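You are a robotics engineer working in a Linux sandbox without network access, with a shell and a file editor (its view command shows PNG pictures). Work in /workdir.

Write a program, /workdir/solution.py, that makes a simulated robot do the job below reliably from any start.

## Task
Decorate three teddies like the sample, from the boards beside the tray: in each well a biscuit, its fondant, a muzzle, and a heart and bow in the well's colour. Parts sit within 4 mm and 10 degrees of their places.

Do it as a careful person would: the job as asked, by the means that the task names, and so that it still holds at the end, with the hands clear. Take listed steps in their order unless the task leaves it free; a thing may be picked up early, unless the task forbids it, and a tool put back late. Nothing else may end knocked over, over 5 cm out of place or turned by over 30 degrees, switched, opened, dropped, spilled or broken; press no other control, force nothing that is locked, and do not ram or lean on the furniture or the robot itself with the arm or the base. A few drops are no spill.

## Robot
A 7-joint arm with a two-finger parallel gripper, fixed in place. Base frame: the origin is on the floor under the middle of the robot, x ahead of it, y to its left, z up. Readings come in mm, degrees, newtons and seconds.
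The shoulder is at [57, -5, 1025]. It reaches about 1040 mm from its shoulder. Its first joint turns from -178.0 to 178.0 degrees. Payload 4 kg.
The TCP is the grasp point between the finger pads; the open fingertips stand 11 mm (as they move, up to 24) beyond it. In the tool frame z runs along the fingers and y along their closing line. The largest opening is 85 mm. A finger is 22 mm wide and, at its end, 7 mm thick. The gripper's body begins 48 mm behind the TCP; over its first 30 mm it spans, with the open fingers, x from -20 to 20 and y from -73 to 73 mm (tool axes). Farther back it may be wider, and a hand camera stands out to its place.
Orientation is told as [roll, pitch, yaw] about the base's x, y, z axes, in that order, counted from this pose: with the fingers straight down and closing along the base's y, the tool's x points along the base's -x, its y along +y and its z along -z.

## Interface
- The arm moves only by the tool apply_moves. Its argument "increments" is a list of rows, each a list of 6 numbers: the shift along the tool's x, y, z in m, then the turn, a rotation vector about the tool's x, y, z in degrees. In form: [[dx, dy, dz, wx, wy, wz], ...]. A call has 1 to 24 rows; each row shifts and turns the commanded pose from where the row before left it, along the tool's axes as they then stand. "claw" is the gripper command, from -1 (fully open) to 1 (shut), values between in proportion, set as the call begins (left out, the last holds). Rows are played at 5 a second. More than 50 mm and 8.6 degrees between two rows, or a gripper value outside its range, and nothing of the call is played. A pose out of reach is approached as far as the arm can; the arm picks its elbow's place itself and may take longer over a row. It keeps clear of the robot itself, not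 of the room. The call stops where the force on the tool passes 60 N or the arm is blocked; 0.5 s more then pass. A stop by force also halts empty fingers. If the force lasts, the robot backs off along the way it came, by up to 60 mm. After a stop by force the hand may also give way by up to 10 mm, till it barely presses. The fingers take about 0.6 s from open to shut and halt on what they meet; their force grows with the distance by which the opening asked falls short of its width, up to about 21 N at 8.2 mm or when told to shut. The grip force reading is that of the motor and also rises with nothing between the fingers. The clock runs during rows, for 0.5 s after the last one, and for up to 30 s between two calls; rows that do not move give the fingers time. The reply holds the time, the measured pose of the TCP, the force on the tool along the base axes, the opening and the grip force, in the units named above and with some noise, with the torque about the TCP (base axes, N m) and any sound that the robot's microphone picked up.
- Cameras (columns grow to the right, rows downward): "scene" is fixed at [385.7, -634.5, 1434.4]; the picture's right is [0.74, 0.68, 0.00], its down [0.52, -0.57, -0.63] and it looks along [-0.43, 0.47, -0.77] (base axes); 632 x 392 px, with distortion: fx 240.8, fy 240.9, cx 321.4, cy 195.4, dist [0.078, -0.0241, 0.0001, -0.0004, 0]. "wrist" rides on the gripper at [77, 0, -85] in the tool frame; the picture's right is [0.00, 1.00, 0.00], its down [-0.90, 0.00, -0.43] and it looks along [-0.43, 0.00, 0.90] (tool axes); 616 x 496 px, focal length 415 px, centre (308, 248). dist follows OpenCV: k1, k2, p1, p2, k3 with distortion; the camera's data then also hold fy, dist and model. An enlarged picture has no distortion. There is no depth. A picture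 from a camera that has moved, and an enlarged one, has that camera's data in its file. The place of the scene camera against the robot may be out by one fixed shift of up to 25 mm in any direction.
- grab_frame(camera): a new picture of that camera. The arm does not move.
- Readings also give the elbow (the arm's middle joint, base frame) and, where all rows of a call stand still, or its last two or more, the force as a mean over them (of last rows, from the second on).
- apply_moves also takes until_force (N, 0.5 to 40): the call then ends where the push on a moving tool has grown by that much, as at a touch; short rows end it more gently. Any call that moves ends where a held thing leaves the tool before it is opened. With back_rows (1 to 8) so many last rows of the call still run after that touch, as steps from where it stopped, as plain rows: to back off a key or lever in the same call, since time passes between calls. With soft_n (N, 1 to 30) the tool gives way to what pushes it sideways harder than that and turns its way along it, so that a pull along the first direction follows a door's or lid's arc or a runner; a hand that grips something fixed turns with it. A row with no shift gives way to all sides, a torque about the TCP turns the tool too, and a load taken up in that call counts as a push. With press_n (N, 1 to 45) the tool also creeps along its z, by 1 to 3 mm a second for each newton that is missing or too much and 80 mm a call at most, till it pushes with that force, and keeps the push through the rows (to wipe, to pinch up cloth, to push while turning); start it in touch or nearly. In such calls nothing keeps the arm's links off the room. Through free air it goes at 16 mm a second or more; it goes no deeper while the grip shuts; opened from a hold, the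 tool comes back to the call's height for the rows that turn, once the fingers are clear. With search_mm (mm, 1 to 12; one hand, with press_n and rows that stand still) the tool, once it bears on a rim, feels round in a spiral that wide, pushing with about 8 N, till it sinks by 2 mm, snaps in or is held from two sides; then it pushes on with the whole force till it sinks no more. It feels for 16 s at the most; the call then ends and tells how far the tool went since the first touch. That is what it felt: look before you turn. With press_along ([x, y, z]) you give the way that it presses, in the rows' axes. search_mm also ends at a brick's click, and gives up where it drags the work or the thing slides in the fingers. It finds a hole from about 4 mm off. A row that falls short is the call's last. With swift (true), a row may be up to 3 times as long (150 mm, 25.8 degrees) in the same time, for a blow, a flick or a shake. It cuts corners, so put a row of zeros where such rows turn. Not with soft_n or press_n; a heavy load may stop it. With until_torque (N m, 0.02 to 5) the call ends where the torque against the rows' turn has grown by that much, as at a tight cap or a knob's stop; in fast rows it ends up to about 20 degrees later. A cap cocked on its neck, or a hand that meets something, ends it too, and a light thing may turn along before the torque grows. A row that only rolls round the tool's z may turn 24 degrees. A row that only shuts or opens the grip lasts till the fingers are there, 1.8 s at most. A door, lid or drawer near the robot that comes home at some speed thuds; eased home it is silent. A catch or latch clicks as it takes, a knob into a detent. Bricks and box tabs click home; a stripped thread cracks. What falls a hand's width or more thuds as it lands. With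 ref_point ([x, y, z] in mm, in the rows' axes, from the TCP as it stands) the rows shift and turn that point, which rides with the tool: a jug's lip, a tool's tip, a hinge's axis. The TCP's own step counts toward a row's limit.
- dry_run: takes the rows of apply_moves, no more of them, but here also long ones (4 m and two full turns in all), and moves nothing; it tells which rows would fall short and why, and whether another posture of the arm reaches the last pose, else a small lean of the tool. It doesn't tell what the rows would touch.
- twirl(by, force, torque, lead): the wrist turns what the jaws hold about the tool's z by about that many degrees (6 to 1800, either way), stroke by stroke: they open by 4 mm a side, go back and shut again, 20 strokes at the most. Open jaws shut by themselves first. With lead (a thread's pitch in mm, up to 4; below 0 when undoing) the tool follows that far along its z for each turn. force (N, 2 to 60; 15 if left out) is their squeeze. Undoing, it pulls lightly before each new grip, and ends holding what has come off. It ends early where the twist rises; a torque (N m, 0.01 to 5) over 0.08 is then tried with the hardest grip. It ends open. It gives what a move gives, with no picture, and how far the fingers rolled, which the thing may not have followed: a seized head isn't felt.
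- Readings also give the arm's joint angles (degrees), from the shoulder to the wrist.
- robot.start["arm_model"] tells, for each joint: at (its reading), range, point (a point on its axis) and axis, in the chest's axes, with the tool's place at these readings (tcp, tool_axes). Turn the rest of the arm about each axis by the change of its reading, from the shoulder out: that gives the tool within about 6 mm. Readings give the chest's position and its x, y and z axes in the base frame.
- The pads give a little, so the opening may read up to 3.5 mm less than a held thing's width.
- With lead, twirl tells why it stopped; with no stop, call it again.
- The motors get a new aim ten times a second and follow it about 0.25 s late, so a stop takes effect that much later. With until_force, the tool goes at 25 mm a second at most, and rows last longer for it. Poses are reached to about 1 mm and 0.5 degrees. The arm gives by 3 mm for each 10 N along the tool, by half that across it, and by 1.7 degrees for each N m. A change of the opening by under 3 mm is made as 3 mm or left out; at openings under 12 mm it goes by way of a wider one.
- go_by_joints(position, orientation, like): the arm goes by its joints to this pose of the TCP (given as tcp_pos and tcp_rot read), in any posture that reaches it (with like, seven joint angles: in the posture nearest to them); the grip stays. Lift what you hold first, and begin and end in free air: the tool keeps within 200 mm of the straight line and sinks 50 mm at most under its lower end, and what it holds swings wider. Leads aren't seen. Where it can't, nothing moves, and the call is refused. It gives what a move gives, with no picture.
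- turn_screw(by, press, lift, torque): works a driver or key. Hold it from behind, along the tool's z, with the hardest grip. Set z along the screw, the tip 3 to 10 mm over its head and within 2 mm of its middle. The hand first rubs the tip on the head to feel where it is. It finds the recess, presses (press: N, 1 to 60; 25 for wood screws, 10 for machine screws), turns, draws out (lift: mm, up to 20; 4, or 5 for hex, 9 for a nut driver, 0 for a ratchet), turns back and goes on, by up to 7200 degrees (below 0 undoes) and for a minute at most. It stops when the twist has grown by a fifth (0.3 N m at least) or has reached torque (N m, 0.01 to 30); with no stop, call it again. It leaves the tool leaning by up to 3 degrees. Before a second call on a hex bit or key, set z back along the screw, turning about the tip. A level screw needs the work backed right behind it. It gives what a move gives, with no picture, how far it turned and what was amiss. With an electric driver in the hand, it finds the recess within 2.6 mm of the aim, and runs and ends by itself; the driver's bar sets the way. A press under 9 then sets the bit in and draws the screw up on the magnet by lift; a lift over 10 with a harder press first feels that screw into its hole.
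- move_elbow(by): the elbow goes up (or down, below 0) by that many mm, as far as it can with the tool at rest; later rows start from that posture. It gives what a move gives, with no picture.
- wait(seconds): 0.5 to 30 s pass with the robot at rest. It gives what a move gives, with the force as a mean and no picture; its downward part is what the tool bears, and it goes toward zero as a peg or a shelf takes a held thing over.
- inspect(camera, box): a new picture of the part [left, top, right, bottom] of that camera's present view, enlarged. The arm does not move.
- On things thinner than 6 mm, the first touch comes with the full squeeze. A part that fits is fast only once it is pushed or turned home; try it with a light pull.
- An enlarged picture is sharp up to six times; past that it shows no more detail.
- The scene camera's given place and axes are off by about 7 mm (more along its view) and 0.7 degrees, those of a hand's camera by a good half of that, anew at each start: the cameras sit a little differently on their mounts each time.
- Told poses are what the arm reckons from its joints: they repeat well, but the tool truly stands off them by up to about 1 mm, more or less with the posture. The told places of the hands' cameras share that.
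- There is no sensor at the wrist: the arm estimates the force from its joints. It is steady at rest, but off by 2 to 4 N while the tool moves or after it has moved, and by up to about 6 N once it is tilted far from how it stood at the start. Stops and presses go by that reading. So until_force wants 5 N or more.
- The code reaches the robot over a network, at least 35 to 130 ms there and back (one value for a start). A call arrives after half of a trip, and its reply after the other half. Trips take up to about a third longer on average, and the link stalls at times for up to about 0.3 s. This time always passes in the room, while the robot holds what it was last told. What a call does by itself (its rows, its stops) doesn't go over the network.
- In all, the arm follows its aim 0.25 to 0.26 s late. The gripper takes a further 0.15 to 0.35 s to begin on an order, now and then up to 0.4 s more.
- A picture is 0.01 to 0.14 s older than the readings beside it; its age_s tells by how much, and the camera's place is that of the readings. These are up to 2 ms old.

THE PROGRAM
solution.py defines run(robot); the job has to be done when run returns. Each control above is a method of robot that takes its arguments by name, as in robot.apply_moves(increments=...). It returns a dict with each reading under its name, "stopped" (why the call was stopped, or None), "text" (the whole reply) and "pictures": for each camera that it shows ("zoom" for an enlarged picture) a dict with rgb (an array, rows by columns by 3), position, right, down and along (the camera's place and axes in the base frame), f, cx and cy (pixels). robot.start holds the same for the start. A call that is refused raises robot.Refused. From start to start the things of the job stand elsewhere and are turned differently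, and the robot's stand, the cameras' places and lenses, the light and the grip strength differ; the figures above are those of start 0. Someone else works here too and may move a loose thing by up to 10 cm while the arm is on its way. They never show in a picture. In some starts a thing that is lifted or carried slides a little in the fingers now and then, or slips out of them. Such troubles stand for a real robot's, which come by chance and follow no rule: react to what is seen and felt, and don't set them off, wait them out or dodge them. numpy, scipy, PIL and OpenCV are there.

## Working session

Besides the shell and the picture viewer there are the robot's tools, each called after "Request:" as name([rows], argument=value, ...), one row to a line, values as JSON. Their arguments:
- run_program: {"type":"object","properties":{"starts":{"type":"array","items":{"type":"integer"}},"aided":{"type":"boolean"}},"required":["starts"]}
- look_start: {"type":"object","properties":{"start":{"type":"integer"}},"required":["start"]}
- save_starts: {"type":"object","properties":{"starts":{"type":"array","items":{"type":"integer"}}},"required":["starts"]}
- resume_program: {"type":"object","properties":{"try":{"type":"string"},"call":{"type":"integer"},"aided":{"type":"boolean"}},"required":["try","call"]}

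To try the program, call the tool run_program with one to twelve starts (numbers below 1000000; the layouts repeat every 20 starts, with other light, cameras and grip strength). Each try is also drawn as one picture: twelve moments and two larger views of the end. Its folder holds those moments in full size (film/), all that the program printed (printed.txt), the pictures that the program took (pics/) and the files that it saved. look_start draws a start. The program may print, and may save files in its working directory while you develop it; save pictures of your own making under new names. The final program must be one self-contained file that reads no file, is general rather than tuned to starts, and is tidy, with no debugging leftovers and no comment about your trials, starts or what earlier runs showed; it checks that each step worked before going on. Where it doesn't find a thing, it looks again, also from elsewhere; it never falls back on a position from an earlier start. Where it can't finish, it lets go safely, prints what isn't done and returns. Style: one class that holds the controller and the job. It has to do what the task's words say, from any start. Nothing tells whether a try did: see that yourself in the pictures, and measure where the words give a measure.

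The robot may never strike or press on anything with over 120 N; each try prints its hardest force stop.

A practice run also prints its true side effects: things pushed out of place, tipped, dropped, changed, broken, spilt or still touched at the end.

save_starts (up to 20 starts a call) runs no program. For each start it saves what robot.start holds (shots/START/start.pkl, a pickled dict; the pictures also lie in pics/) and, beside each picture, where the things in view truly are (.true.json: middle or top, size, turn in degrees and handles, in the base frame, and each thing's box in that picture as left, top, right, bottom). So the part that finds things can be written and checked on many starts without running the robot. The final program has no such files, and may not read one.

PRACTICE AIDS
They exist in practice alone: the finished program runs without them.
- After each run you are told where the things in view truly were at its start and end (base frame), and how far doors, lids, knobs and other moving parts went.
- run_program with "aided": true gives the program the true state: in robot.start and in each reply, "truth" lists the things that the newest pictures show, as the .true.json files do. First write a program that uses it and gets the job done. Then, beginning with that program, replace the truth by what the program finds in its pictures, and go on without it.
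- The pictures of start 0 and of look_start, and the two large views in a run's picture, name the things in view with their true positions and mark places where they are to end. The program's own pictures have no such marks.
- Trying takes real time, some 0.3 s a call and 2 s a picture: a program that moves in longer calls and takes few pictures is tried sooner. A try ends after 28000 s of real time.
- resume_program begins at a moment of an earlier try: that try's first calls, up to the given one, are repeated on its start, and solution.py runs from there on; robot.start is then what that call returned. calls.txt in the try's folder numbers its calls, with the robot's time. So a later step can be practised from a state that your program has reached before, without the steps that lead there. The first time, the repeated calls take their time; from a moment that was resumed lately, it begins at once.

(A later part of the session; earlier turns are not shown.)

View /workdir/pics/m_wrist0.png

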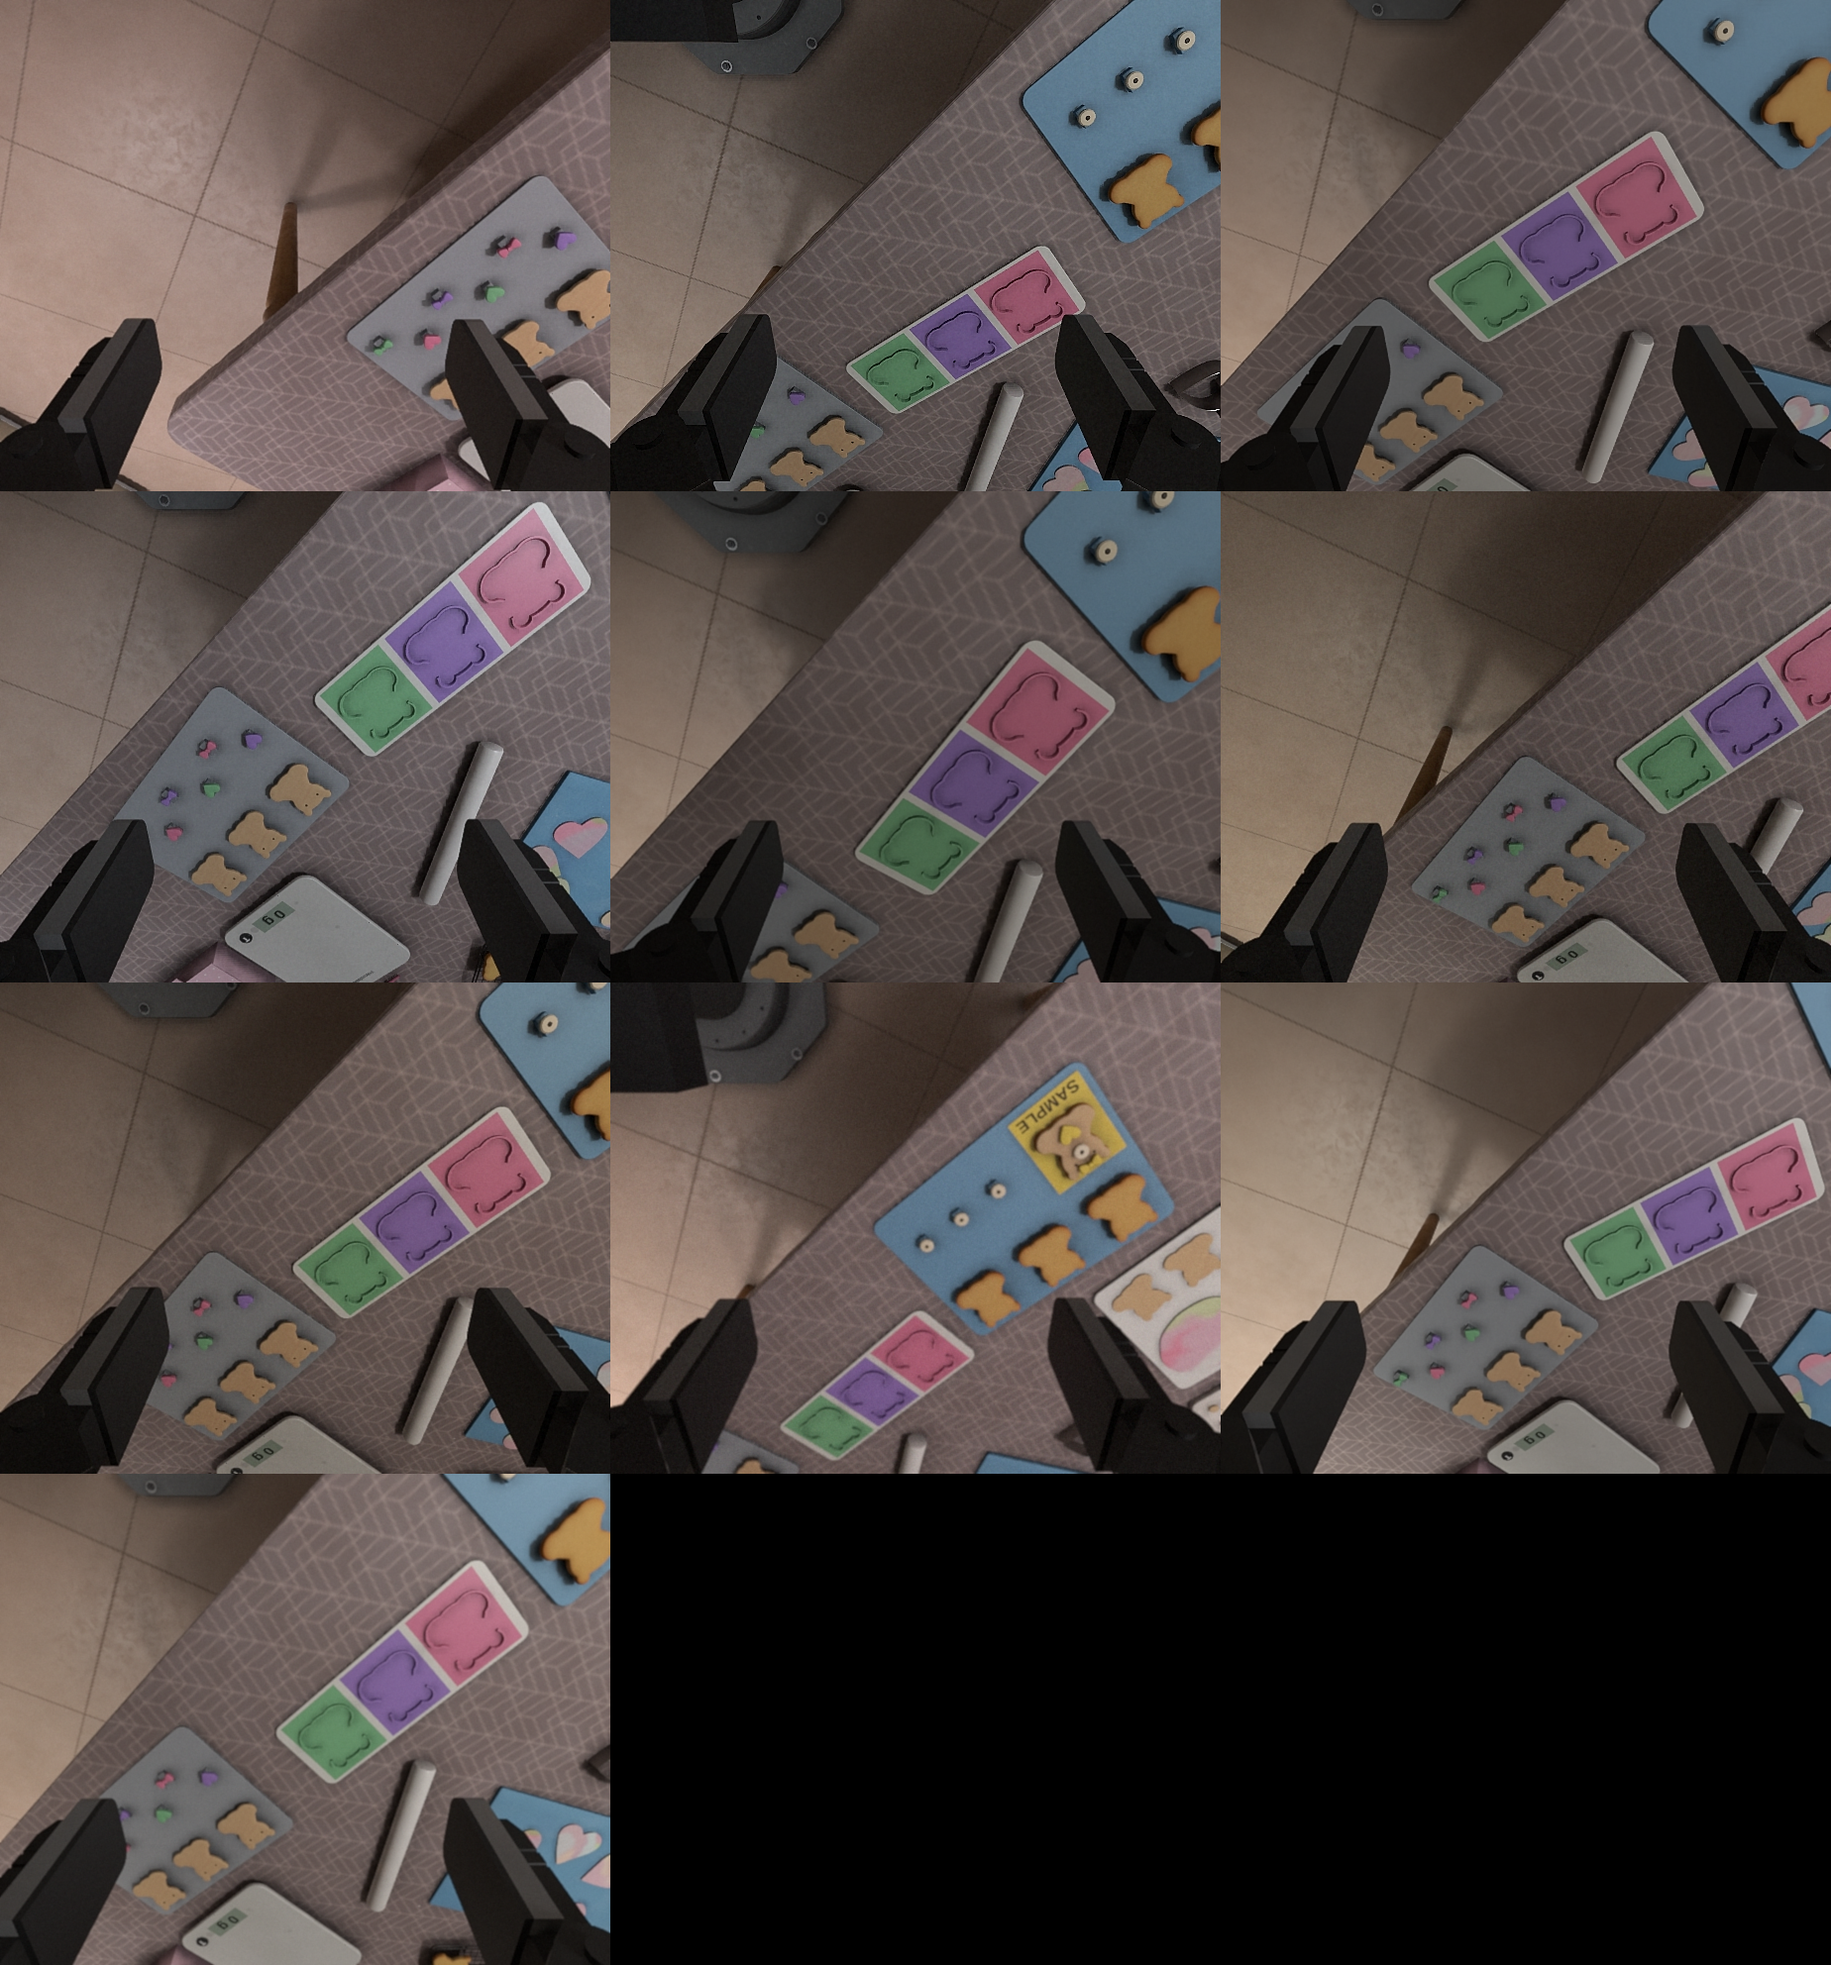

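View /workdir/pics/m_wrist1.png

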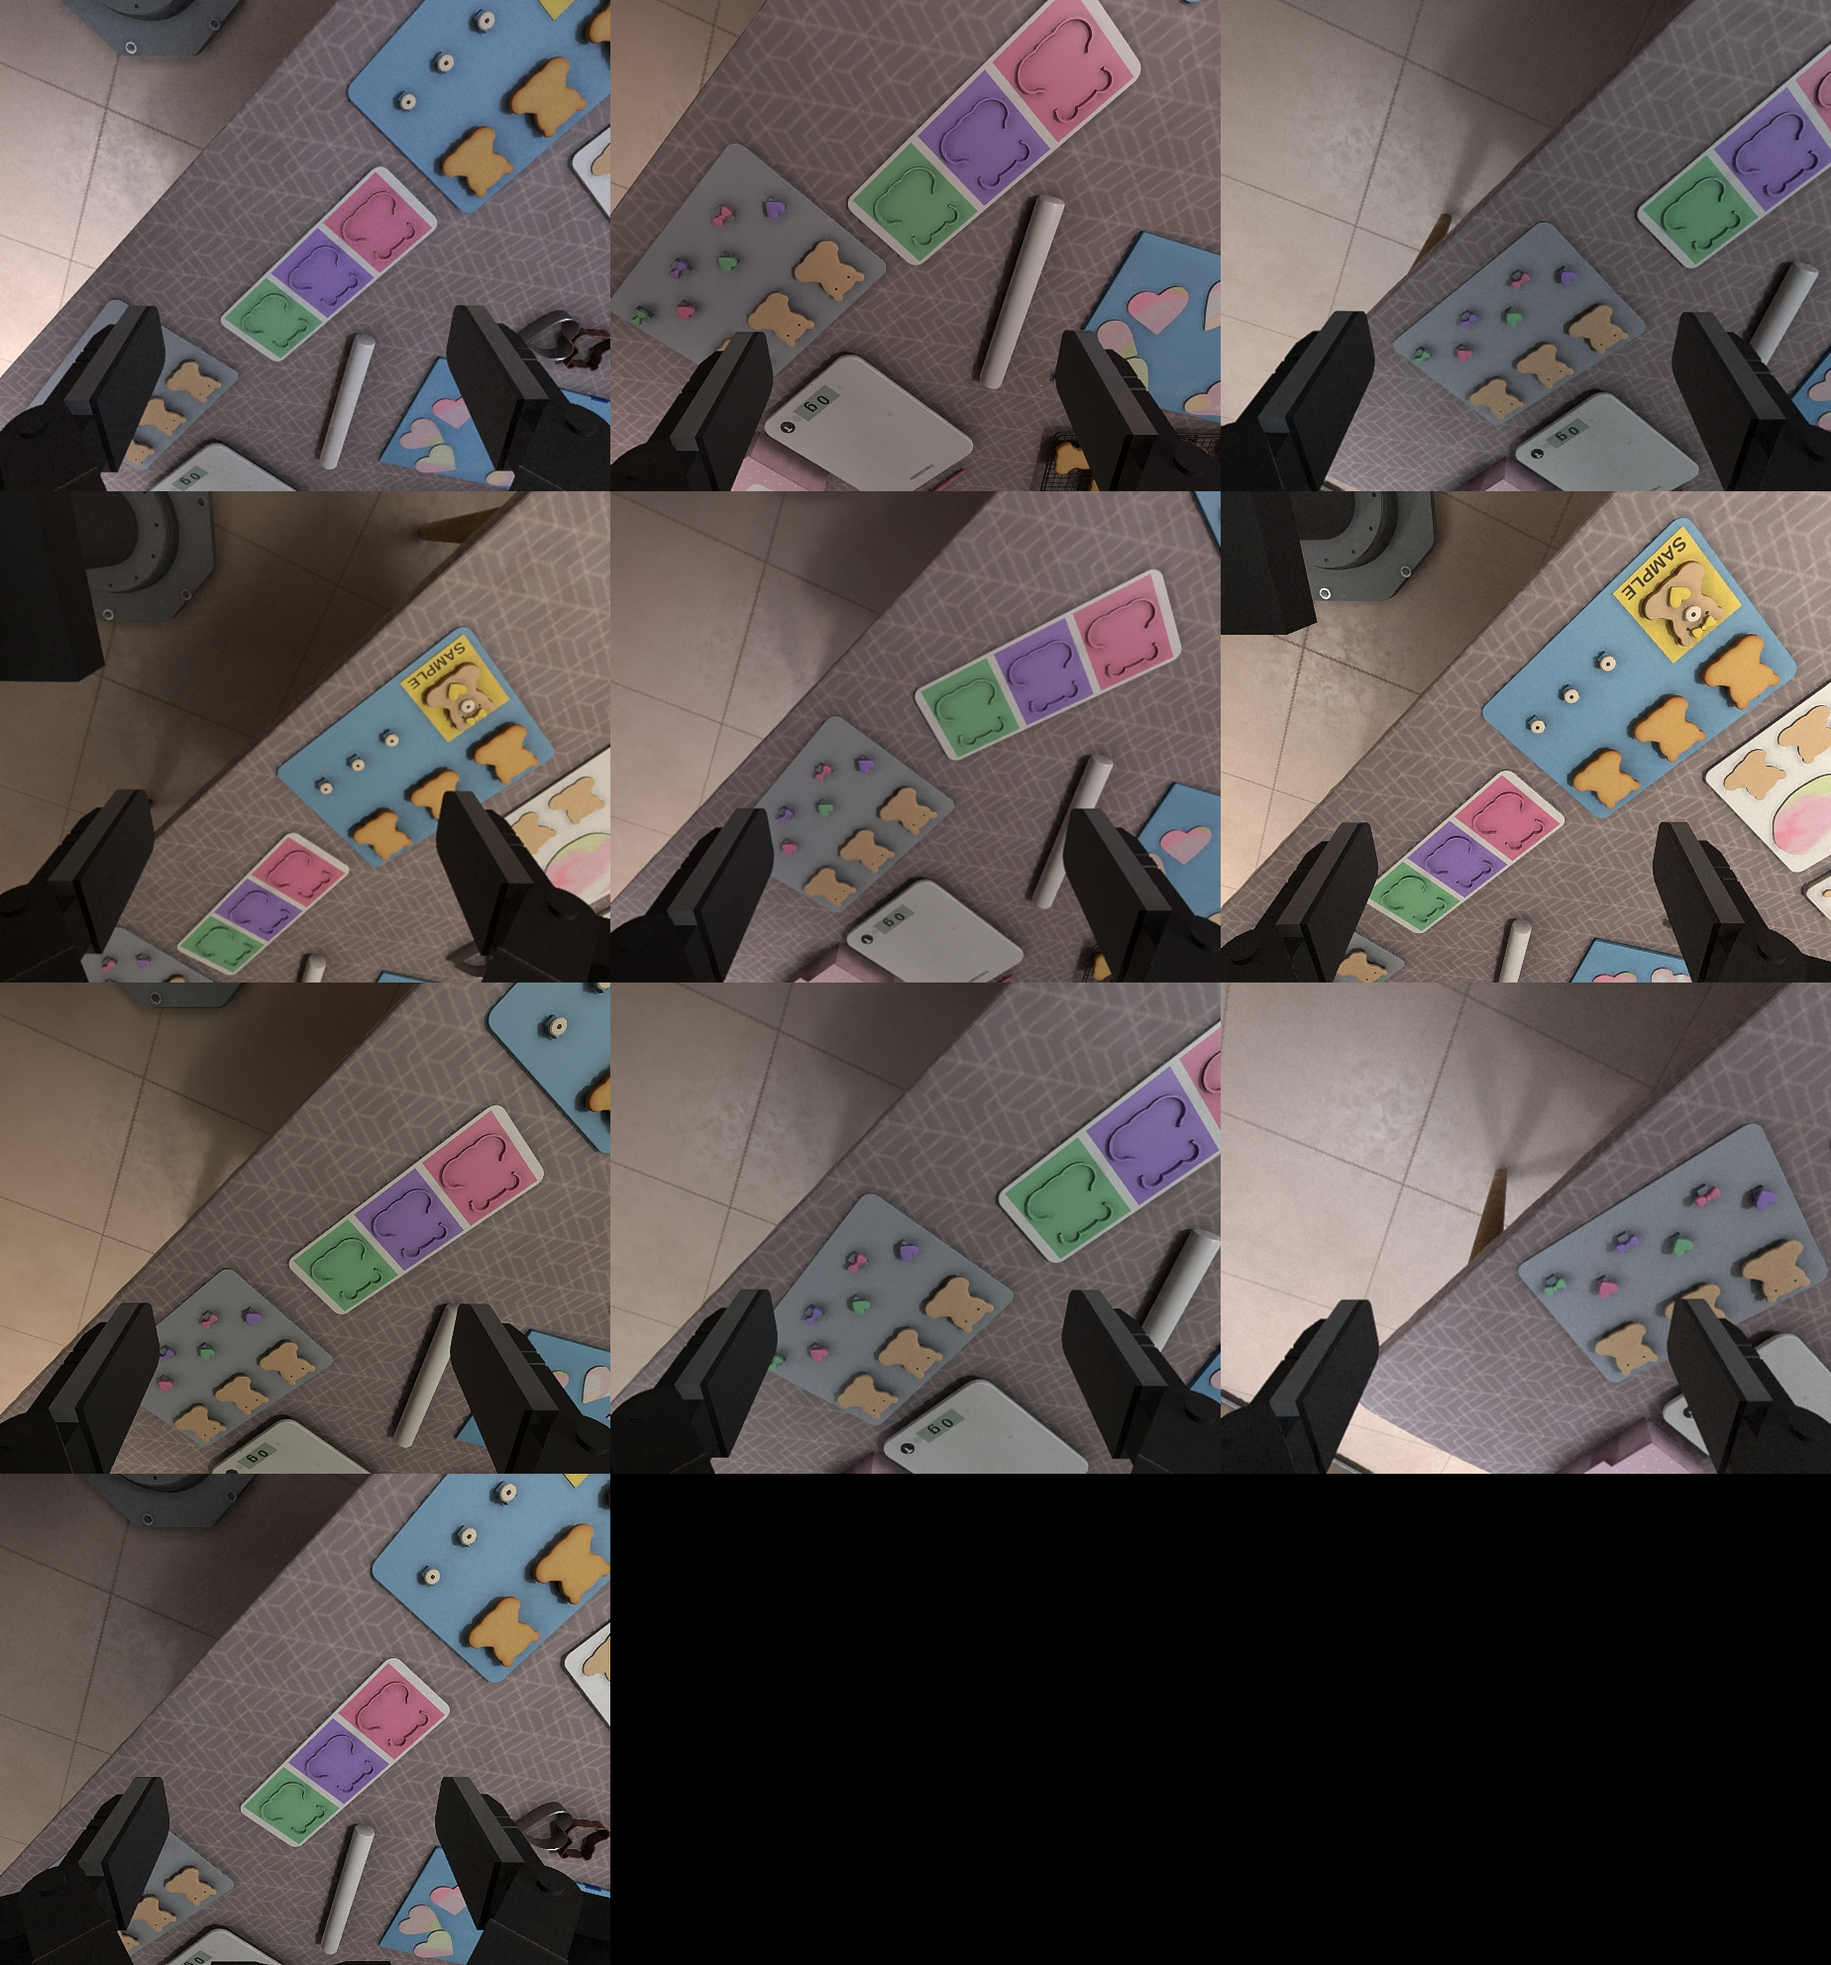

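View /workdir/pics/m_scene0.png

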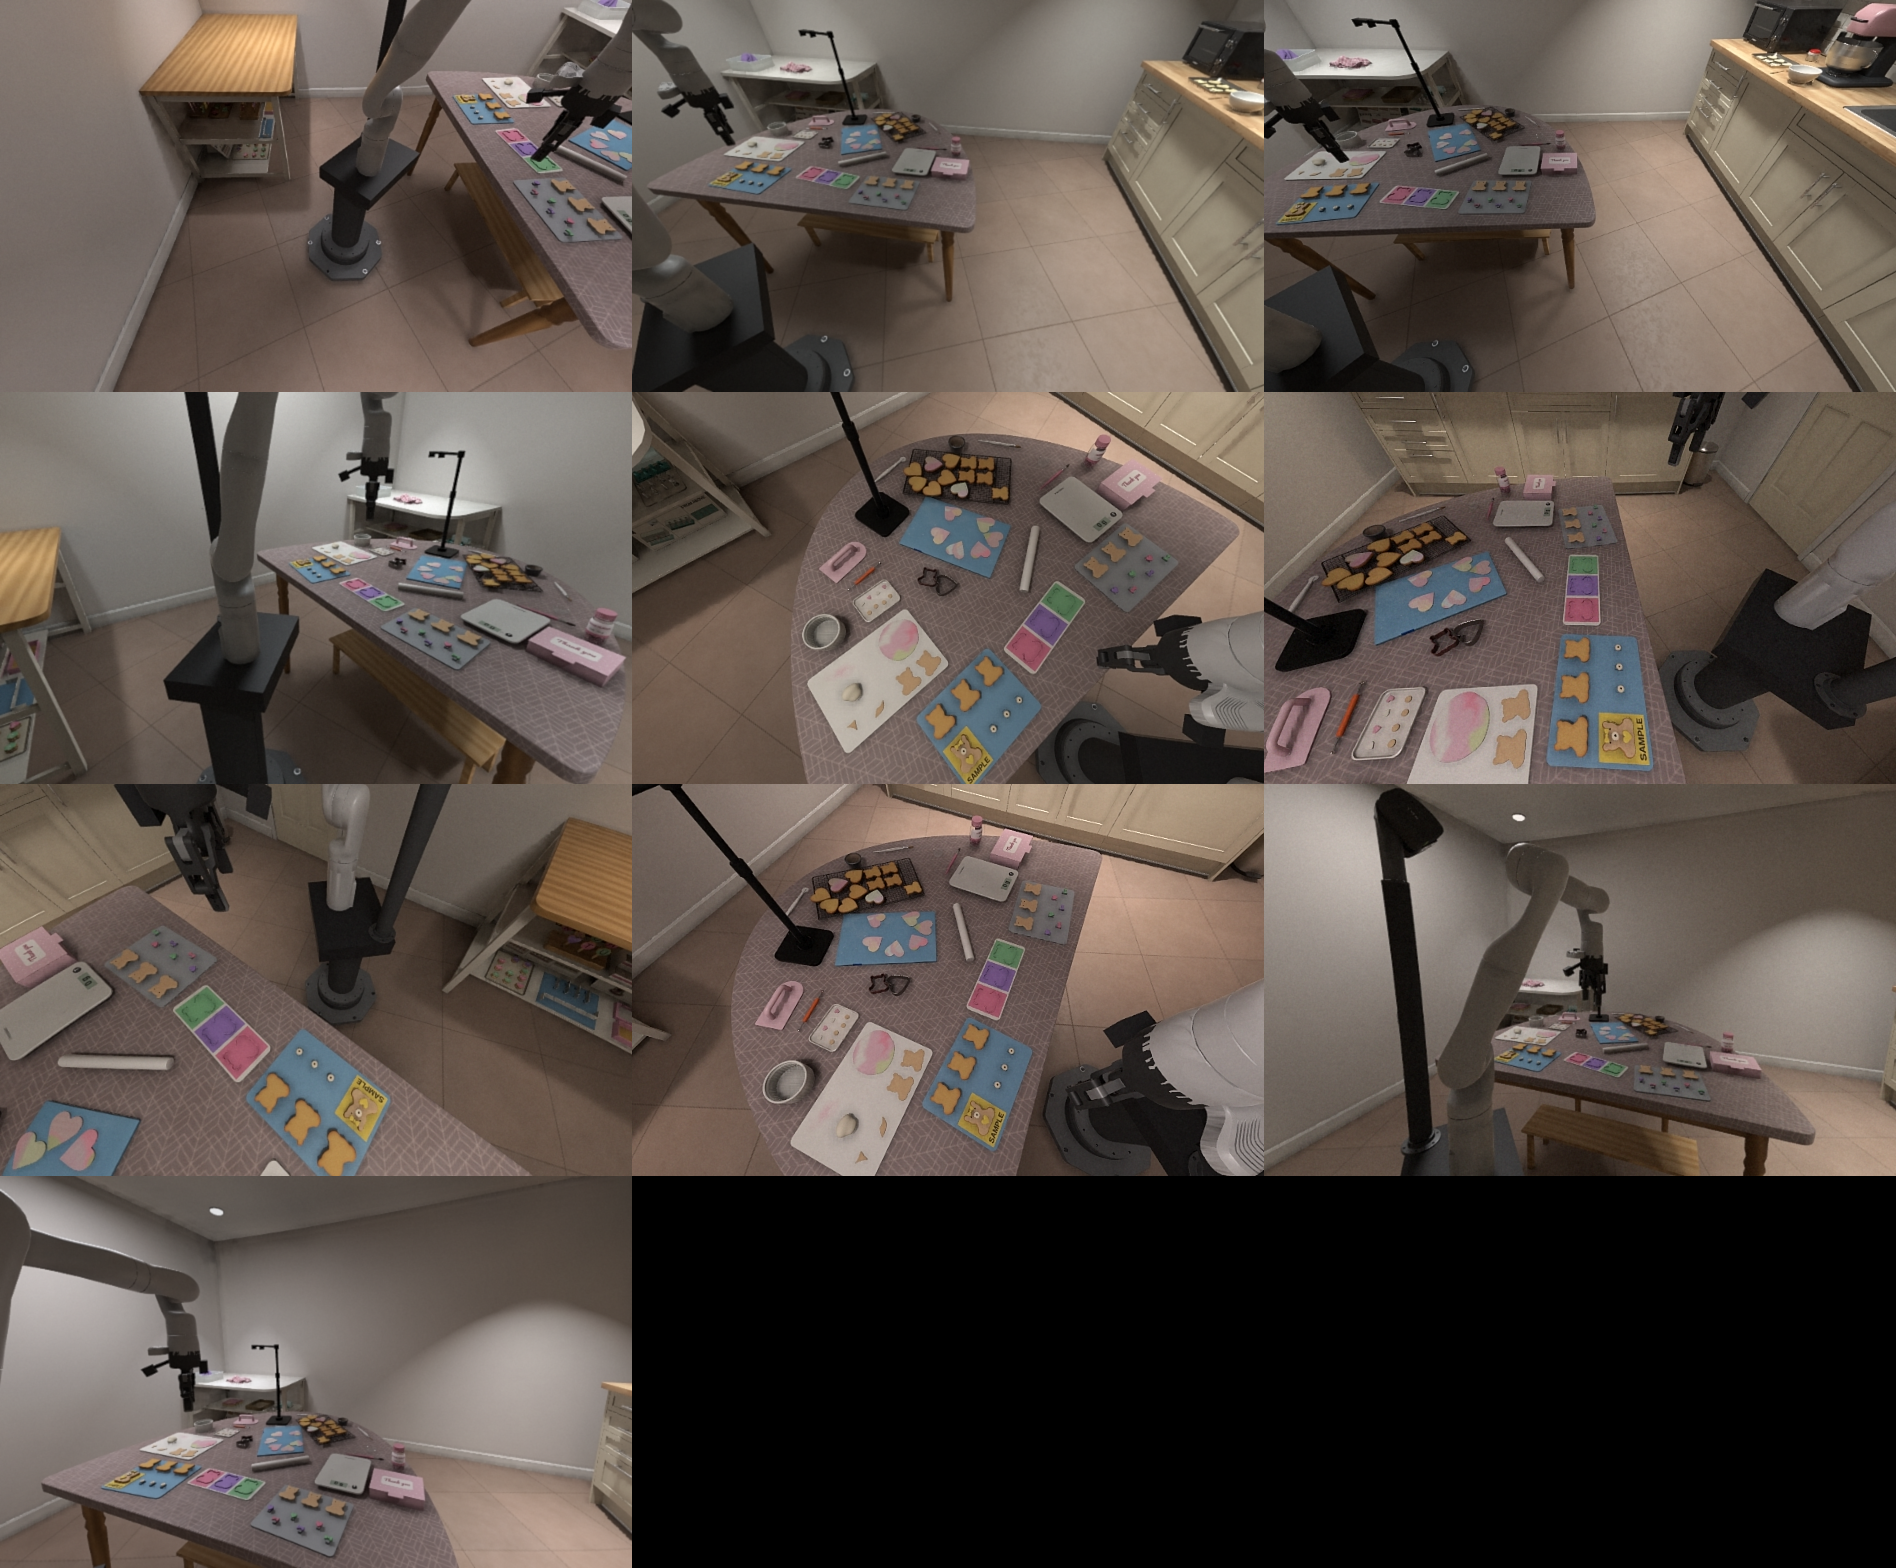

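```bash
cd /workdir; cat > summ2.py <<'E'
import pickle, json, numpy as np
for s in [1,2,7,13,0,3,11,14,15]:
    th={}
    for c in ['scene','wrist']:
        for t in json.load(open(f'shots/{s}/pics/000_{c}.true.json'))['things']:
            th[(t['name'],tuple(t['centre']))]=t
    print('---',s)
    B=[t for t in th.values() if 'board' in t['name']]
    for k in sorted(th):
        t=th[k]
        o=''
        for b in B:
            d=np.array(t['centre'][:2])-b['centre'][:2]; a=np.radians(b['yaw'])
            l=np.array([[np.cos(a),np.sin(a)],[-np.sin(a),np.cos(a)]])@d
            if abs(l).max()<130: o=f"{b['name']} {l.round(1)}"
        print('   ',t['name'],t['centre'],t['size'],t['yaw'],t['foot_top_z'],o, {a:b for a,b in t.items() if a not in ('name','centre','size','yaw','foot_top_z','box','tilt')})
E
python3 summ2.py
```

```text
--- 1
    bare teddy biscuit [180.0, 729.0, 765.0] [60.0, 60.0, 6.0] -49.0 [762.0, 768.0] biscuit board [-82.3  51.7] {}
    bare teddy biscuit [234.0, 668.0, 765.0] [60.0, 60.0, 6.0] -49.0 [762.0, 768.0] biscuit board [-0.8 52.4] {}
    bare teddy biscuit [288.0, 606.0, 765.0] [60.0, 60.0, 6.0] -49.0 [762.0, 768.0] biscuit board [81.4 52.5] {}
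    biscuit board [195.0, 633.0, 756.0] [250.0, 190.0, 12.0] -49.0 [750.0, 762.0] biscuit board [0. 0.] {}
    fondant teddy cover [613.0, 293.0, 764.0] [58.0, 58.0, 4.0] -45.0 [762.0, 766.0]  {}
    fondant teddy cover [671.0, 235.0, 764.0] [58.0, 58.0, 4.0] -45.0 [762.0, 765.0]  {}
    fondant teddy cover [729.0, 177.0, 764.0] [58.0, 58.0, 4.0] -45.0 [762.0, 765.0]  {}
    sample teddy [110.0, 665.0, 763.0] [74.0, 88.0, 16.0] -49.0 [755.0, 771.0] biscuit board [-79.9 -43.2] {}
    sugar muzzle [161.0, 604.0, 764.0] [14.0, 14.0, 5.0] -49.0 [762.0, 767.0] biscuit board [ -0.4 -44.7] {}
    sugar muzzle [191.0, 570.0, 764.0] [14.0, 14.0, 5.0] -49.0 [762.0, 767.0] biscuit board [ 44.9 -44.4] {}
    sugar muzzle [220.0, 536.0, 764.0] [14.0, 14.0, 5.0] -49.0 [762.0, 767.0] biscuit board [ 89.6 -44.8] {}
    teddy tray [463.0, 442.0, 754.0] [270.0, 100.0, 9.0] -53.0 [750.0, 759.0]  {}
    tummy heart [542.0, 248.0, 764.0] [19.0, 17.0, 4.0] -45.0 [762.0, 767.0]  {}
    tummy heart [599.0, 192.0, 764.0] [19.0, 17.0, 4.0] -45.0 [762.0, 767.0]  {}
--- 2
    bare teddy biscuit [203.0, 611.0, 765.0] [60.0, 60.0, 6.0] -39.0 [762.0, 768.0] biscuit board [-81.2  52.6] {}
    bare teddy biscuit [266.0, 560.0, 765.0] [60.0, 60.0, 6.0] -39.0 [762.0, 768.0] biscuit board [-0.2 52.6] {}
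    bare teddy biscuit [330.0, 508.0, 765.0] [60.0, 60.0, 6.0] -39.0 [762.0, 768.0] biscuit board [82.3 52.5] {}
    biscuit board [233.0, 519.0, 756.0] [250.0, 190.0, 12.0] -39.0 [750.0, 762.0] biscuit board [0. 0.] {}
    fondant teddy cover [655.0, 192.0, 764.0] [58.0, 58.0, 4.0] -47.0 [762.0, 766.0]  {}
    fondant teddy cover [711.0, 133.0, 764.0] [58.0, 58.0, 4.0] -47.0 [762.0, 765.0]  {}
    fondant teddy cover [767.0, 73.0, 764.0] [58.0, 58.0, 4.0] -47.0 [762.0, 765.0]  {}
    rolling pin [679.0, 381.0, 763.0] [228.0, 26.0, 26.0] 170.0 [750.0, 776.0]  {}
    sample teddy [144.0, 537.0, 763.0] [74.0, 88.0, 16.0] -39.0 [755.0, 771.0] biscuit board [-80.5 -42. ] {}
    sugar muzzle [275.0, 428.0, 764.0] [14.0, 14.0, 5.0] -39.0 [762.0, 767.0] biscuit board [ 89.9 -44.3] {}
    teddy tray [465.0, 310.0, 754.0] [270.0, 100.0, 9.0] -55.0 [750.0, 759.0]  {}
    tummy heart [582.0, 149.0, 764.0] [19.0, 17.0, 4.0] -47.0 [762.0, 767.0]  {}
--- 7
    bare teddy biscuit [270.0, 639.0, 765.0] [60.0, 60.0, 6.0] -49.0 [762.0, 768.0] biscuit board [-82.3  51.7] {}
    bare teddy biscuit [324.0, 577.0, 765.0] [60.0, 60.0, 6.0] -49.0 [762.0, 768.0] biscuit board [-0.1 51.7] {}
    bare teddy biscuit [378.0, 515.0, 765.0] [60.0, 60.0, 6.0] -49.0 [762.0, 768.0] biscuit board [82.1 51.8] {}
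    biscuit board [285.0, 543.0, 756.0] [250.0, 190.0, 12.0] -49.0 [750.0, 762.0] biscuit board [0. 0.] {}Traceback (most recent call last):
  File "/workdir/summ2.py", line 16, in <module>
    print('   ',t['name'],t['centre'],t['size'],t['yaw'],t['foot_top_z'],o, {a:b for a,b in t.items() if a not in ('name','centre','size','yaw','foot_top_z','box','tilt')})
                                      ~^^^^^^^^
KeyError: 'size'
```

```bash
cd /workdir; mkdir -p dev; cat > dev/base.py <<'E'
import numpy as np, pickle, cv2
from scipy.spatial.transform import Rotation as Rot
R0=np.diag([-1.,1.,-1.])
def rmat(rpy): return Rot.from_euler('xyz',rpy,degrees=True).as_matrix()@R0
class Arm:
    def __init__(s,robot):
        s.r=robot; s.last=robot.start
        s.p=np.array(s.last['tcp_pos'],float); s.R=rmat(s.last['tcp_rot']); s.log=[]
    def rows(s,p,R,step=45.,ang=8.):
        p=np.array(p,float)
        rv=Rot.from_matrix(s.R.T@R).as_rotvec(degrees=True)
        n=max(1,int(np.ceil(max(np.linalg.norm(p-s.p)/step,np.linalg.norm(rv)/ang))))
        d=(p-s.p)/n; out=[]
        for i in range(n):
            out.append([*(s.R.T@d/1000),*(rv/n)])
            s.R=s.R@Rot.from_rotvec(rv/n,degrees=True).as_matrix()
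        s.p=p
        return [[float(x) for x in r] for r in out]
    def go(s,p,rpy,step=45.,still=1,**k):
        R=rmat(rpy) if np.ndim(rpy)==1 else rpy
        rows=s.rows(p,R,step)+[[0.]*6]*still
        while rows:
            s.last=s.r.apply_moves(increments=rows[:24],**k); rows=rows[24:]
        l=s.last
        print('go',np.round(p,1),'->',l['tcp_pos'],l['tcp_rot'],'F',l['ft_force'],'w',l['width'],l['gripper_force'],l['stopped'],'t',l['clock'],list(l.get('pictures',{})))
        return l
    def keep(s,name,l):
        s.log.append((name,l))
    def save(s): pickle.dump(s.log,open('log.pkl','wb'))
E
cat > dev/explore1.py <<'E'
def run(robot):
    a=Arm(robot)
    def cam_at(xy,yaw,h,pitch=0,z=762):
        R=Rot.from_euler('z',yaw,degrees=True).as_matrix()@rmat([0,pitch,0])
        along=R@np.array([-0.431,0,0.9025]); c=np.array([xy[0],xy[1],z])-along*h
        return c-R@np.array([77,0,-85.]),R
    def shot(name,xy,yaw,h,pitch=0,zoom=None):
        p,R=cam_at(xy,yaw,h,pitch)
        l=a.go(p,R); print(l['text'])
        g=robot.grab_frame(camera='wrist'); a.keep(name,g)
        if zoom:
            g=robot.inspect(camera='wrist',box=zoom); a.keep(name+'z',g); print(g['text'])
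    shot('bb',(285,543),41,280,25.5)
    shot('sample',(200,575),41,190,25.5,[208,168,408,328])
    shot('sample2',(200,575),41,190,0,[208,168,408,328])
    shot('muz',(281,480),41,190,0,[208,168,408,328])
    shot('bis',(324,577),41,190,0,[208,168,408,328])
    shot('tray',(525,380),46,260,25.5)
    shot('tray2',(525,380),46,190,25.5,[208,168,408,328])
    shot('tray3',(525,380),46,190,0,[208,168,408,328])
    shot('db',(720,160),45,280,25.5)
    shot('db2',(690,130),45,190,0,[158,128,458,368])
    a.save()
E
cat dev/base.py dev/explore1.py > solution.py; cat shots/7/pics/*.true.json | python3 -c "
import sys,re
print(sys.stdin.read()[:3000])"
```

```text
{"time_s": 0.0, "things": [{"name": "teddy tray", "centre": [525.0, 380.0, 754.0], "size": [270.0, 100.0, 9.0], "yaw": -44.0, "tilt": 0, "foot_top_z": [750.0, 759.0], "box": [334, 154, 393, 236]}, {"name": "bare teddy biscuit", "centre": [270.0, 639.0, 765.0], "size": [60.0, 60.0, 6.0], "yaw": -49.0, "tilt": 0, "foot_top_z": [762.0, 768.0], "box": [298, 298, 329, 331]}, {"name": "fondant teddy cover", "centre": [675.0, 213.0, 764.0], "size": [58.0, 58.0, 4.0], "yaw": -39.0, "tilt": 0, "foot_top_z": [762.0, 766.0], "box": [382, 131, 401, 146]}, {"name": "sugar muzzle", "centre": [251.0, 514.0, 764.0], "size": [14.0, 14.0, 5.0], "yaw": -49.0, "tilt": 0, "foot_top_z": [762.0, 767.0], "box": [363, 298, 368, 304]}, {"name": "tummy heart", "centre": [735.0, 61.0, 764.0], "size": [19.0, 17.0, 4.0], "yaw": -39.0, "tilt": 0, "foot_top_z": [762.0, 766.0], "box": [420, 111, 426, 116]}, {"name": "bare teddy biscuit", "centre": [324.0, 577.0, 765.0], "size": [60.0, 60.0, 6.0], "yaw": -49.0, "tilt": 0, "foot_top_z": [762.0, 768.0], "box": [315, 267, 344, 296]}, {"name": "fondant teddy cover", "centre": [739.0, 162.0, 764.0], "size":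 [58.0, 58.0, 4.0], "yaw": -39.0, "tilt": 0, "foot_top_z": [762.0, 765.0], "box": [387, 114, 406, 128]}, {"name": "sugar muzzle", "centre": [280.0, 480.0, 764.0], "size": [14.0, 14.0, 5.0], "yaw": -49.0, "tilt": 0, "foot_top_z": [762.0, 767.0], "box": [370, 280, 375, 287]}, {"name": "tummy heart", "centre": [610.0, 161.0, 764.0], "size": [19.0, 17.0, 4.0], "yaw": -39.0, "tilt": 0, "foot_top_z": [762.0, 767.0], "box": [413, 145, 419, 151]}, {"name": "bare teddy biscuit", "centre": [378.0, 515.0, 765.0], "size": [60.0, 60.0, 6.0], "yaw": -49.0, "tilt": 0, "foot_top_z": [762.0, 768.0], "box": [330, 239, 357, 266]}, {"name": "fondant teddy cover", "centre": [803.0, 111.0, 764.0], "size": [58.0, 58.0, 4.0], "yaw": -39.0, "tilt": 0, "foot_top_z": [762.0, 765.0], "box": [391, 98, 410, 111]}, {"name": "sugar muzzle", "centre": [310.0, 446.0, 764.0], "size": [14.0, 14.0, 5.0], "yaw": -49.0, "tilt": 0, "foot_top_z": [762.0, 767.0], "box": [377, 264, 382, 270]}, {"name": "tummy heart", "centre": [673.0, 111.0, 764.0], "size": [19.0, 17.0, 4.0], "yaw": -39.0, "tilt": 0, "foot_top_z": [762.0, 767.0], "box": [417, 128, 422, 133]}, {"name": "sample teddy", "centre": [200.0, 575.0, 763.0], "size": [74.0, 88.0, 16.0], "yaw": -49.0, "tilt": 0, "foot_top_z": [755.0, 771.0], "box": [325, 308, 375, 363]}, {"name": "biscuit board", "centre": [285.0, 543.0, 756.0], "size": [250.0, 190.0, 12.0], "yaw": -49.0, "tilt": 0, "foot_top_z": [750.0, 762.0], "box": [290, 234, 402, 368]}, {"name": "fondant bear", "centre": [380.0, 685.0, 758.0], "corners": [[411.0, 699.0, 757.0], [376.0, 717.0, 757.0], [349.0, 680.0, 758.0], [390.0, 655.0, 758.0]], "top_z": 759.0, "box": [268, 265, 292, 287]}]}{"time_s": 0.0, "things": [{"name": "teddy tray", "centre": [525.0, 380.0, 754.0], "size": [270.0, 100.0, 9.0],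 "yaw": -44.0, "tilt": 0, "foot_top_z": [750.0, 759.0], "box": [
```

Request:
run_program(starts=[7], aided=true)

```text
start 7: the program ran to its end; ended at 19 s after 27 calls; force stops 0; side effects: none; picture: runs/003_start7/film.png
truly, at the start (base frame, mm): teddy tray middle [525.0, 380.0, 754.0], turned -44.0 degrees; bare teddy biscuit middle [270.0, 639.0, 765.0], turned -49.0 degrees; fondant teddy cover middle [675.0, 213.0, 764.0], turned -39.0 degrees; sugar muzzle middle [251.0, 514.0, 764.0], turned -49.0 degrees; tummy heart middle [735.0, 61.0, 764.0], turned -39.0 degrees; bare teddy biscuit middle [324.0, 577.0, 765.0], turned -49.0 degrees; fondant teddy cover middle [739.0, 162.0, 764.0], turned -39.0 degrees; sugar muzzle middle [280.0, 480.0, 764.0], turned -49.0 degrees; tummy heart middle [610.0, 161.0, 764.0], turned -39.0 degrees; bare teddy biscuit middle [378.0, 515.0, 765.0], turned -49.0 degrees; fondant teddy cover middle [803.0, 111.0, 764.0], turned -39.0 degrees; sugar muzzle middle [310.0, 446.0, 764.0], turned -49.0 degrees; tummy heart middle [673.0, 111.0, 764.0], turned -39.0 degrees; sample teddy middle [200.0, 575.0, 763.0], turned -49.0 degrees; biscuit board middle [285.0, 543.0, 756.0], turned -49.0 degrees; fondant bear middle [380.0, 685.0, 758.0]
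truly, at the end (base frame, mm): teddy tray middle [525.0, 380.0, 754.0], turned -44.0 degrees; bare teddy biscuit middle [270.0, 639.0, 765.0], turned -49.0 degrees; fondant teddy cover middle [675.0, 213.0, 764.0], turned -39.0 degrees; sugar muzzle middle [251.0, 514.0, 764.0], turned -49.0 degrees; tummy heart middle [735.0, 61.0, 764.0], turned -39.0 degrees; sugar bow middle [623.0, 112.0, 765.0], turned -39.0 degrees; bare teddy biscuit middle [324.0, 577.0, 765.0], turned -49.0 degrees; fondant teddy cover middle [739.0, 162.0, 764.0], turned -39.0 degrees; sugar muzzle middle [280.0, 480.0, 764.0], turned -49.0 degrees; tummy heart middle [610.0, 161.0, 764.0], turned -39.0 degrees; sugar bow middle [685.0, 62.0, 765.0], turned -39.0 degrees; bare teddy biscuit middle [378.0, 515.0, 765.0], turned -49.0 degrees; fondant teddy cover middle [803.0, 111.0, 764.0], turned -39.0 degrees; sugar muzzle middle [310.0, 446.0, 764.0], turned -49.0 degrees; tummy heart middle [673.0, 111.0, 764.0], turned -39.0 degrees; drying board middle [707.0, 122.0, 756.0], turned -39.0 degrees
 a turn about the tool's z of: [0.0, 0.0]
chest position: [0.1, 0.1, 1024.9]
chest axes: [[1.0, 0.0, 0.0], [0.0, 1.0, 0.0], [0.0, 0.0, 1.0]]
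go [547.8 403.6 842.2] -> [520.1, 364.6, 866.9] [-1.4, 22.0, 40.0] F [0.9, -0.3, 0.3] w 85.2 0.0 None t 12.7 []
clock: 12.7
tcp_pos: [520.1, 364.6, 866.9]
tcp_rot: [-1.4, 22.0, 40.0]
ft_force: [0.9, -0.3, 0.3]
ft_torque: [0.05, 0.04, 0.21]
width: 85.2
gripper_force: 0.0
joint angles: [33.5, 70.2, -30.2, 26.6, 27.2, 108.5, 173.5]
elbow: [393.1, 213.0, 1170.0]
joints allow a turn about the tool's z of: [360.0, 0.0]
chest position: [0.1, 0.1, 1024.9]
chest axes: [[1.0, 0.0, 0.0], [0.0, 1.0, 0.0], [0.0, 0.0, 1.0]]
3.08 times; it has an f, cx and cy of its own
go [521.6 376.5 848.5] -> [491.5, 340.0, 871.9] [-1.4, -3.4, 40.6] F [0.7, 1.7, -0.4] w 85.2 0.0 None t 14.6 []
clock: 14.6
tcp_pos: [491.5, 340.0, 871.9]
tcp_rot: [-1.4, -3.4, 40.6]
ft_force: [0.7, 1.7, -0.4]
ft_torque: [-0.03, 0.03, -0.02]
width: 85.2
gripper_force: 0.0
joint angles: [14.5, 47.8, -45.5, 82.3, 38.7, 62.4, 153.4]
elbow: [361.0, 70.2, 1310.9]
joints allow a turn about the tool's z of: [360.0, -30.0]
chest position: [0.1, 0.1, 1024.9]
chest axes: [[1.0, 0.0, 0.0], [0.0, 1.0, 0.0], [0.0, 0.0, 1.0]]
3.08 times; it has an f, cx and cy of its own
go [743.2 183.2 932.2] -> [624.5, 194.3, 932.7] [-1.1, 13.7, 39.4] F [1.7, 0.2, -0.5] w 85.2 0.0 None t 17.4 []
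clock: 17.4
tcp_pos: [624.5, 194.3, 932.7]
tcp_rot: [-1.1, 13.7, 39.4]
ft_force: [1.7, 0.2, -0.5]
ft_torque: [-0.06, 0.16, 0.07]
width: 85.2
gripper_force: 0.0
joint angles: [6.4, 73.2, -90.5, 36.4, 80.2, 117.4, 175.5]
elbow: [459.9, 32.9, 1153.0]
out of reach, approached as far as the arm can: row 5 (row 5: joint 6, 7 at its end (1 is at the shoulder); short by 12.0 mm and 1.0 degrees)
joints allow a turn about the tool's z of: [360.0, 0.0]
chest position: [0.1, 0.1, 1024.9]
chest axes: [[1.0, 0.0, 0.0], [0.0, 1.0, 0.0], [0.0, 0.0, 1.0]]
go [686.5 126.5 848.5] -> [578.8, 152.7, 834.4] [-1.5, -12.1, 40.3] F [0.4, 0.1, -1.0] w 85.2 0.1 None t 19.3 []
clock: 19.3
tcp_pos: [578.8, 152.7, 834.4]
tcp_rot: [-1.5, -12.1, 40.3]
ft_force: [0.4, 0.1, -1.0]
ft_torque: [0.07, -0.04, -0.08]
width: 85.2
gripper_force: 0.1
joint angles: [-24.6, 78.7, -94.3, 95.9, 85.9, 83.5, 147.8]
elbow: [429.0, -182.1, 1114.0]
joints allow a turn about the tool's z of: [360.0, -20.0]
chest position: [0.1, 0.1, 1024.9]
chest axes: [[1.0, -0.0001, 0.0], [0.0001, 1.0, 0.0], [0.0, 0.0, 1.0]]
2.05 times; it has an f, cx and cy of its own
```

```bash
cd /workdir; ls runs/003_start7 runs/003_start7/*/; head -30 runs/003_start7/calls.txt; cat > dev/explore1.py <<'E'
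def run(robot):
    a=Arm(robot)
    def cam_at(xy,yaw,h,pitch=0,z=762):
        R=Rot.from_euler('z',yaw,degrees=True).as_matrix()@rmat([0,pitch,0])
        along=R@np.array([-0.431,0,0.9025]); c=np.array([xy[0],xy[1],z])-along*h
        return c-R@np.array([77,0,-85.]),R
    def shot(name,xy,yaw,h,pitch=0,zoom=None):
        p,R=cam_at(xy,yaw-180,h,pitch)
        l=a.go(p,R); print(l['joint angles'])
        g=robot.grab_frame(camera='wrist'); a.keep(name,g)
        if zoom:
            g=robot.inspect(camera='wrist',box=zoom); a.keep(name+'z',g)
    shot('bb',(285,543),41,280,25.5)
    shot('sample',(200,575),41,190,25.5,[208,148,408,348])
    shot('sample2',(200,575),41,190,0,[208,148,408,348])
    shot('muz',(281,480),41,190,0,[208,168,408,328])
    shot('bis',(324,577),41,190,0,[208,148,408,348])
    shot('tray',(525,380),46,260,25.5)
    shot('tray2',(525,380),46,190,25.5,[208,148,408,348])
    shot('tray3',(525,380),46,190,0,[208,148,408,348])
    shot('db',(707,122),51,280,25.5)
    shot('db2',(680,90),51,190,0,[208,148,408,348])
    shot('db3',(739,162),51,190,0,[208,148,408,348])
    a.save()
E
cat dev/base.py dev/explore1.py > solution.py
```

```text
runs/003_start7:
calls.txt
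film
film.png
log.pkl
pics
printed.txt
solution.py

runs/003_start7/film/:
00_0s.png
01_0s.png
02_5s.png
03_5s.png
04_5s.png
05_11s.png
06_11s.png
07_17s.png
08_17s.png
09_17s.png
10_19s.png
11_19s.png

runs/003_start7/pics/:
000_scene.json
000_scene.png
000_wrist.json
000_wrist.png
002_wrist.json
002_wrist.png
004_wrist.json
004_wrist.png
005_zoom.json
005_zoom.png
008_wrist.json
008_wrist.png
009_zoom.json
009_zoom.png
011_wrist.json
011_wrist.png
012_zoom.json
012_zoom.png
014_wrist.json
014_wrist.png
015_zoom.json
015_zoom.png
018_wrist.json
018_wrist.png
020_wrist.json
020_wrist.png
021_zoom.json
021_zoom.png
023_wrist.json
023_wrist.png
024_zoom.json
024_zoom.png
027_wrist.json
027_wrist.png
029_wrist.json
029_wrist.png
030_zoom.json
030_zoom.png
1 2.1 s apply_moves
2 2.2 s grab_frame
3 3.6 s apply_moves
4 3.7 s grab_frame
5 3.8 s inspect
6 5.4 s apply_moves
7 5.5 s grab_frame
8 5.6 s inspect
9 7.1 s apply_moves
10 7.2 s grab_frame
11 7.2 s inspect
12 8.6 s apply_moves
13 8.7 s grab_frame
14 8.8 s inspect
15 11.4 s apply_moves
16 11.5 s grab_frame
17 12.7 s apply_moves
18 12.8 s grab_frame
19 12.8 s inspect
20 14.6 s apply_moves
21 14.7 s grab_frame
22 14.7 s inspect
23 17.4 s apply_moves
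24 17.5 s grab_frame
25 19.3 s apply_moves
26 19.3 s grab_frame
27 19.4 s inspect
```

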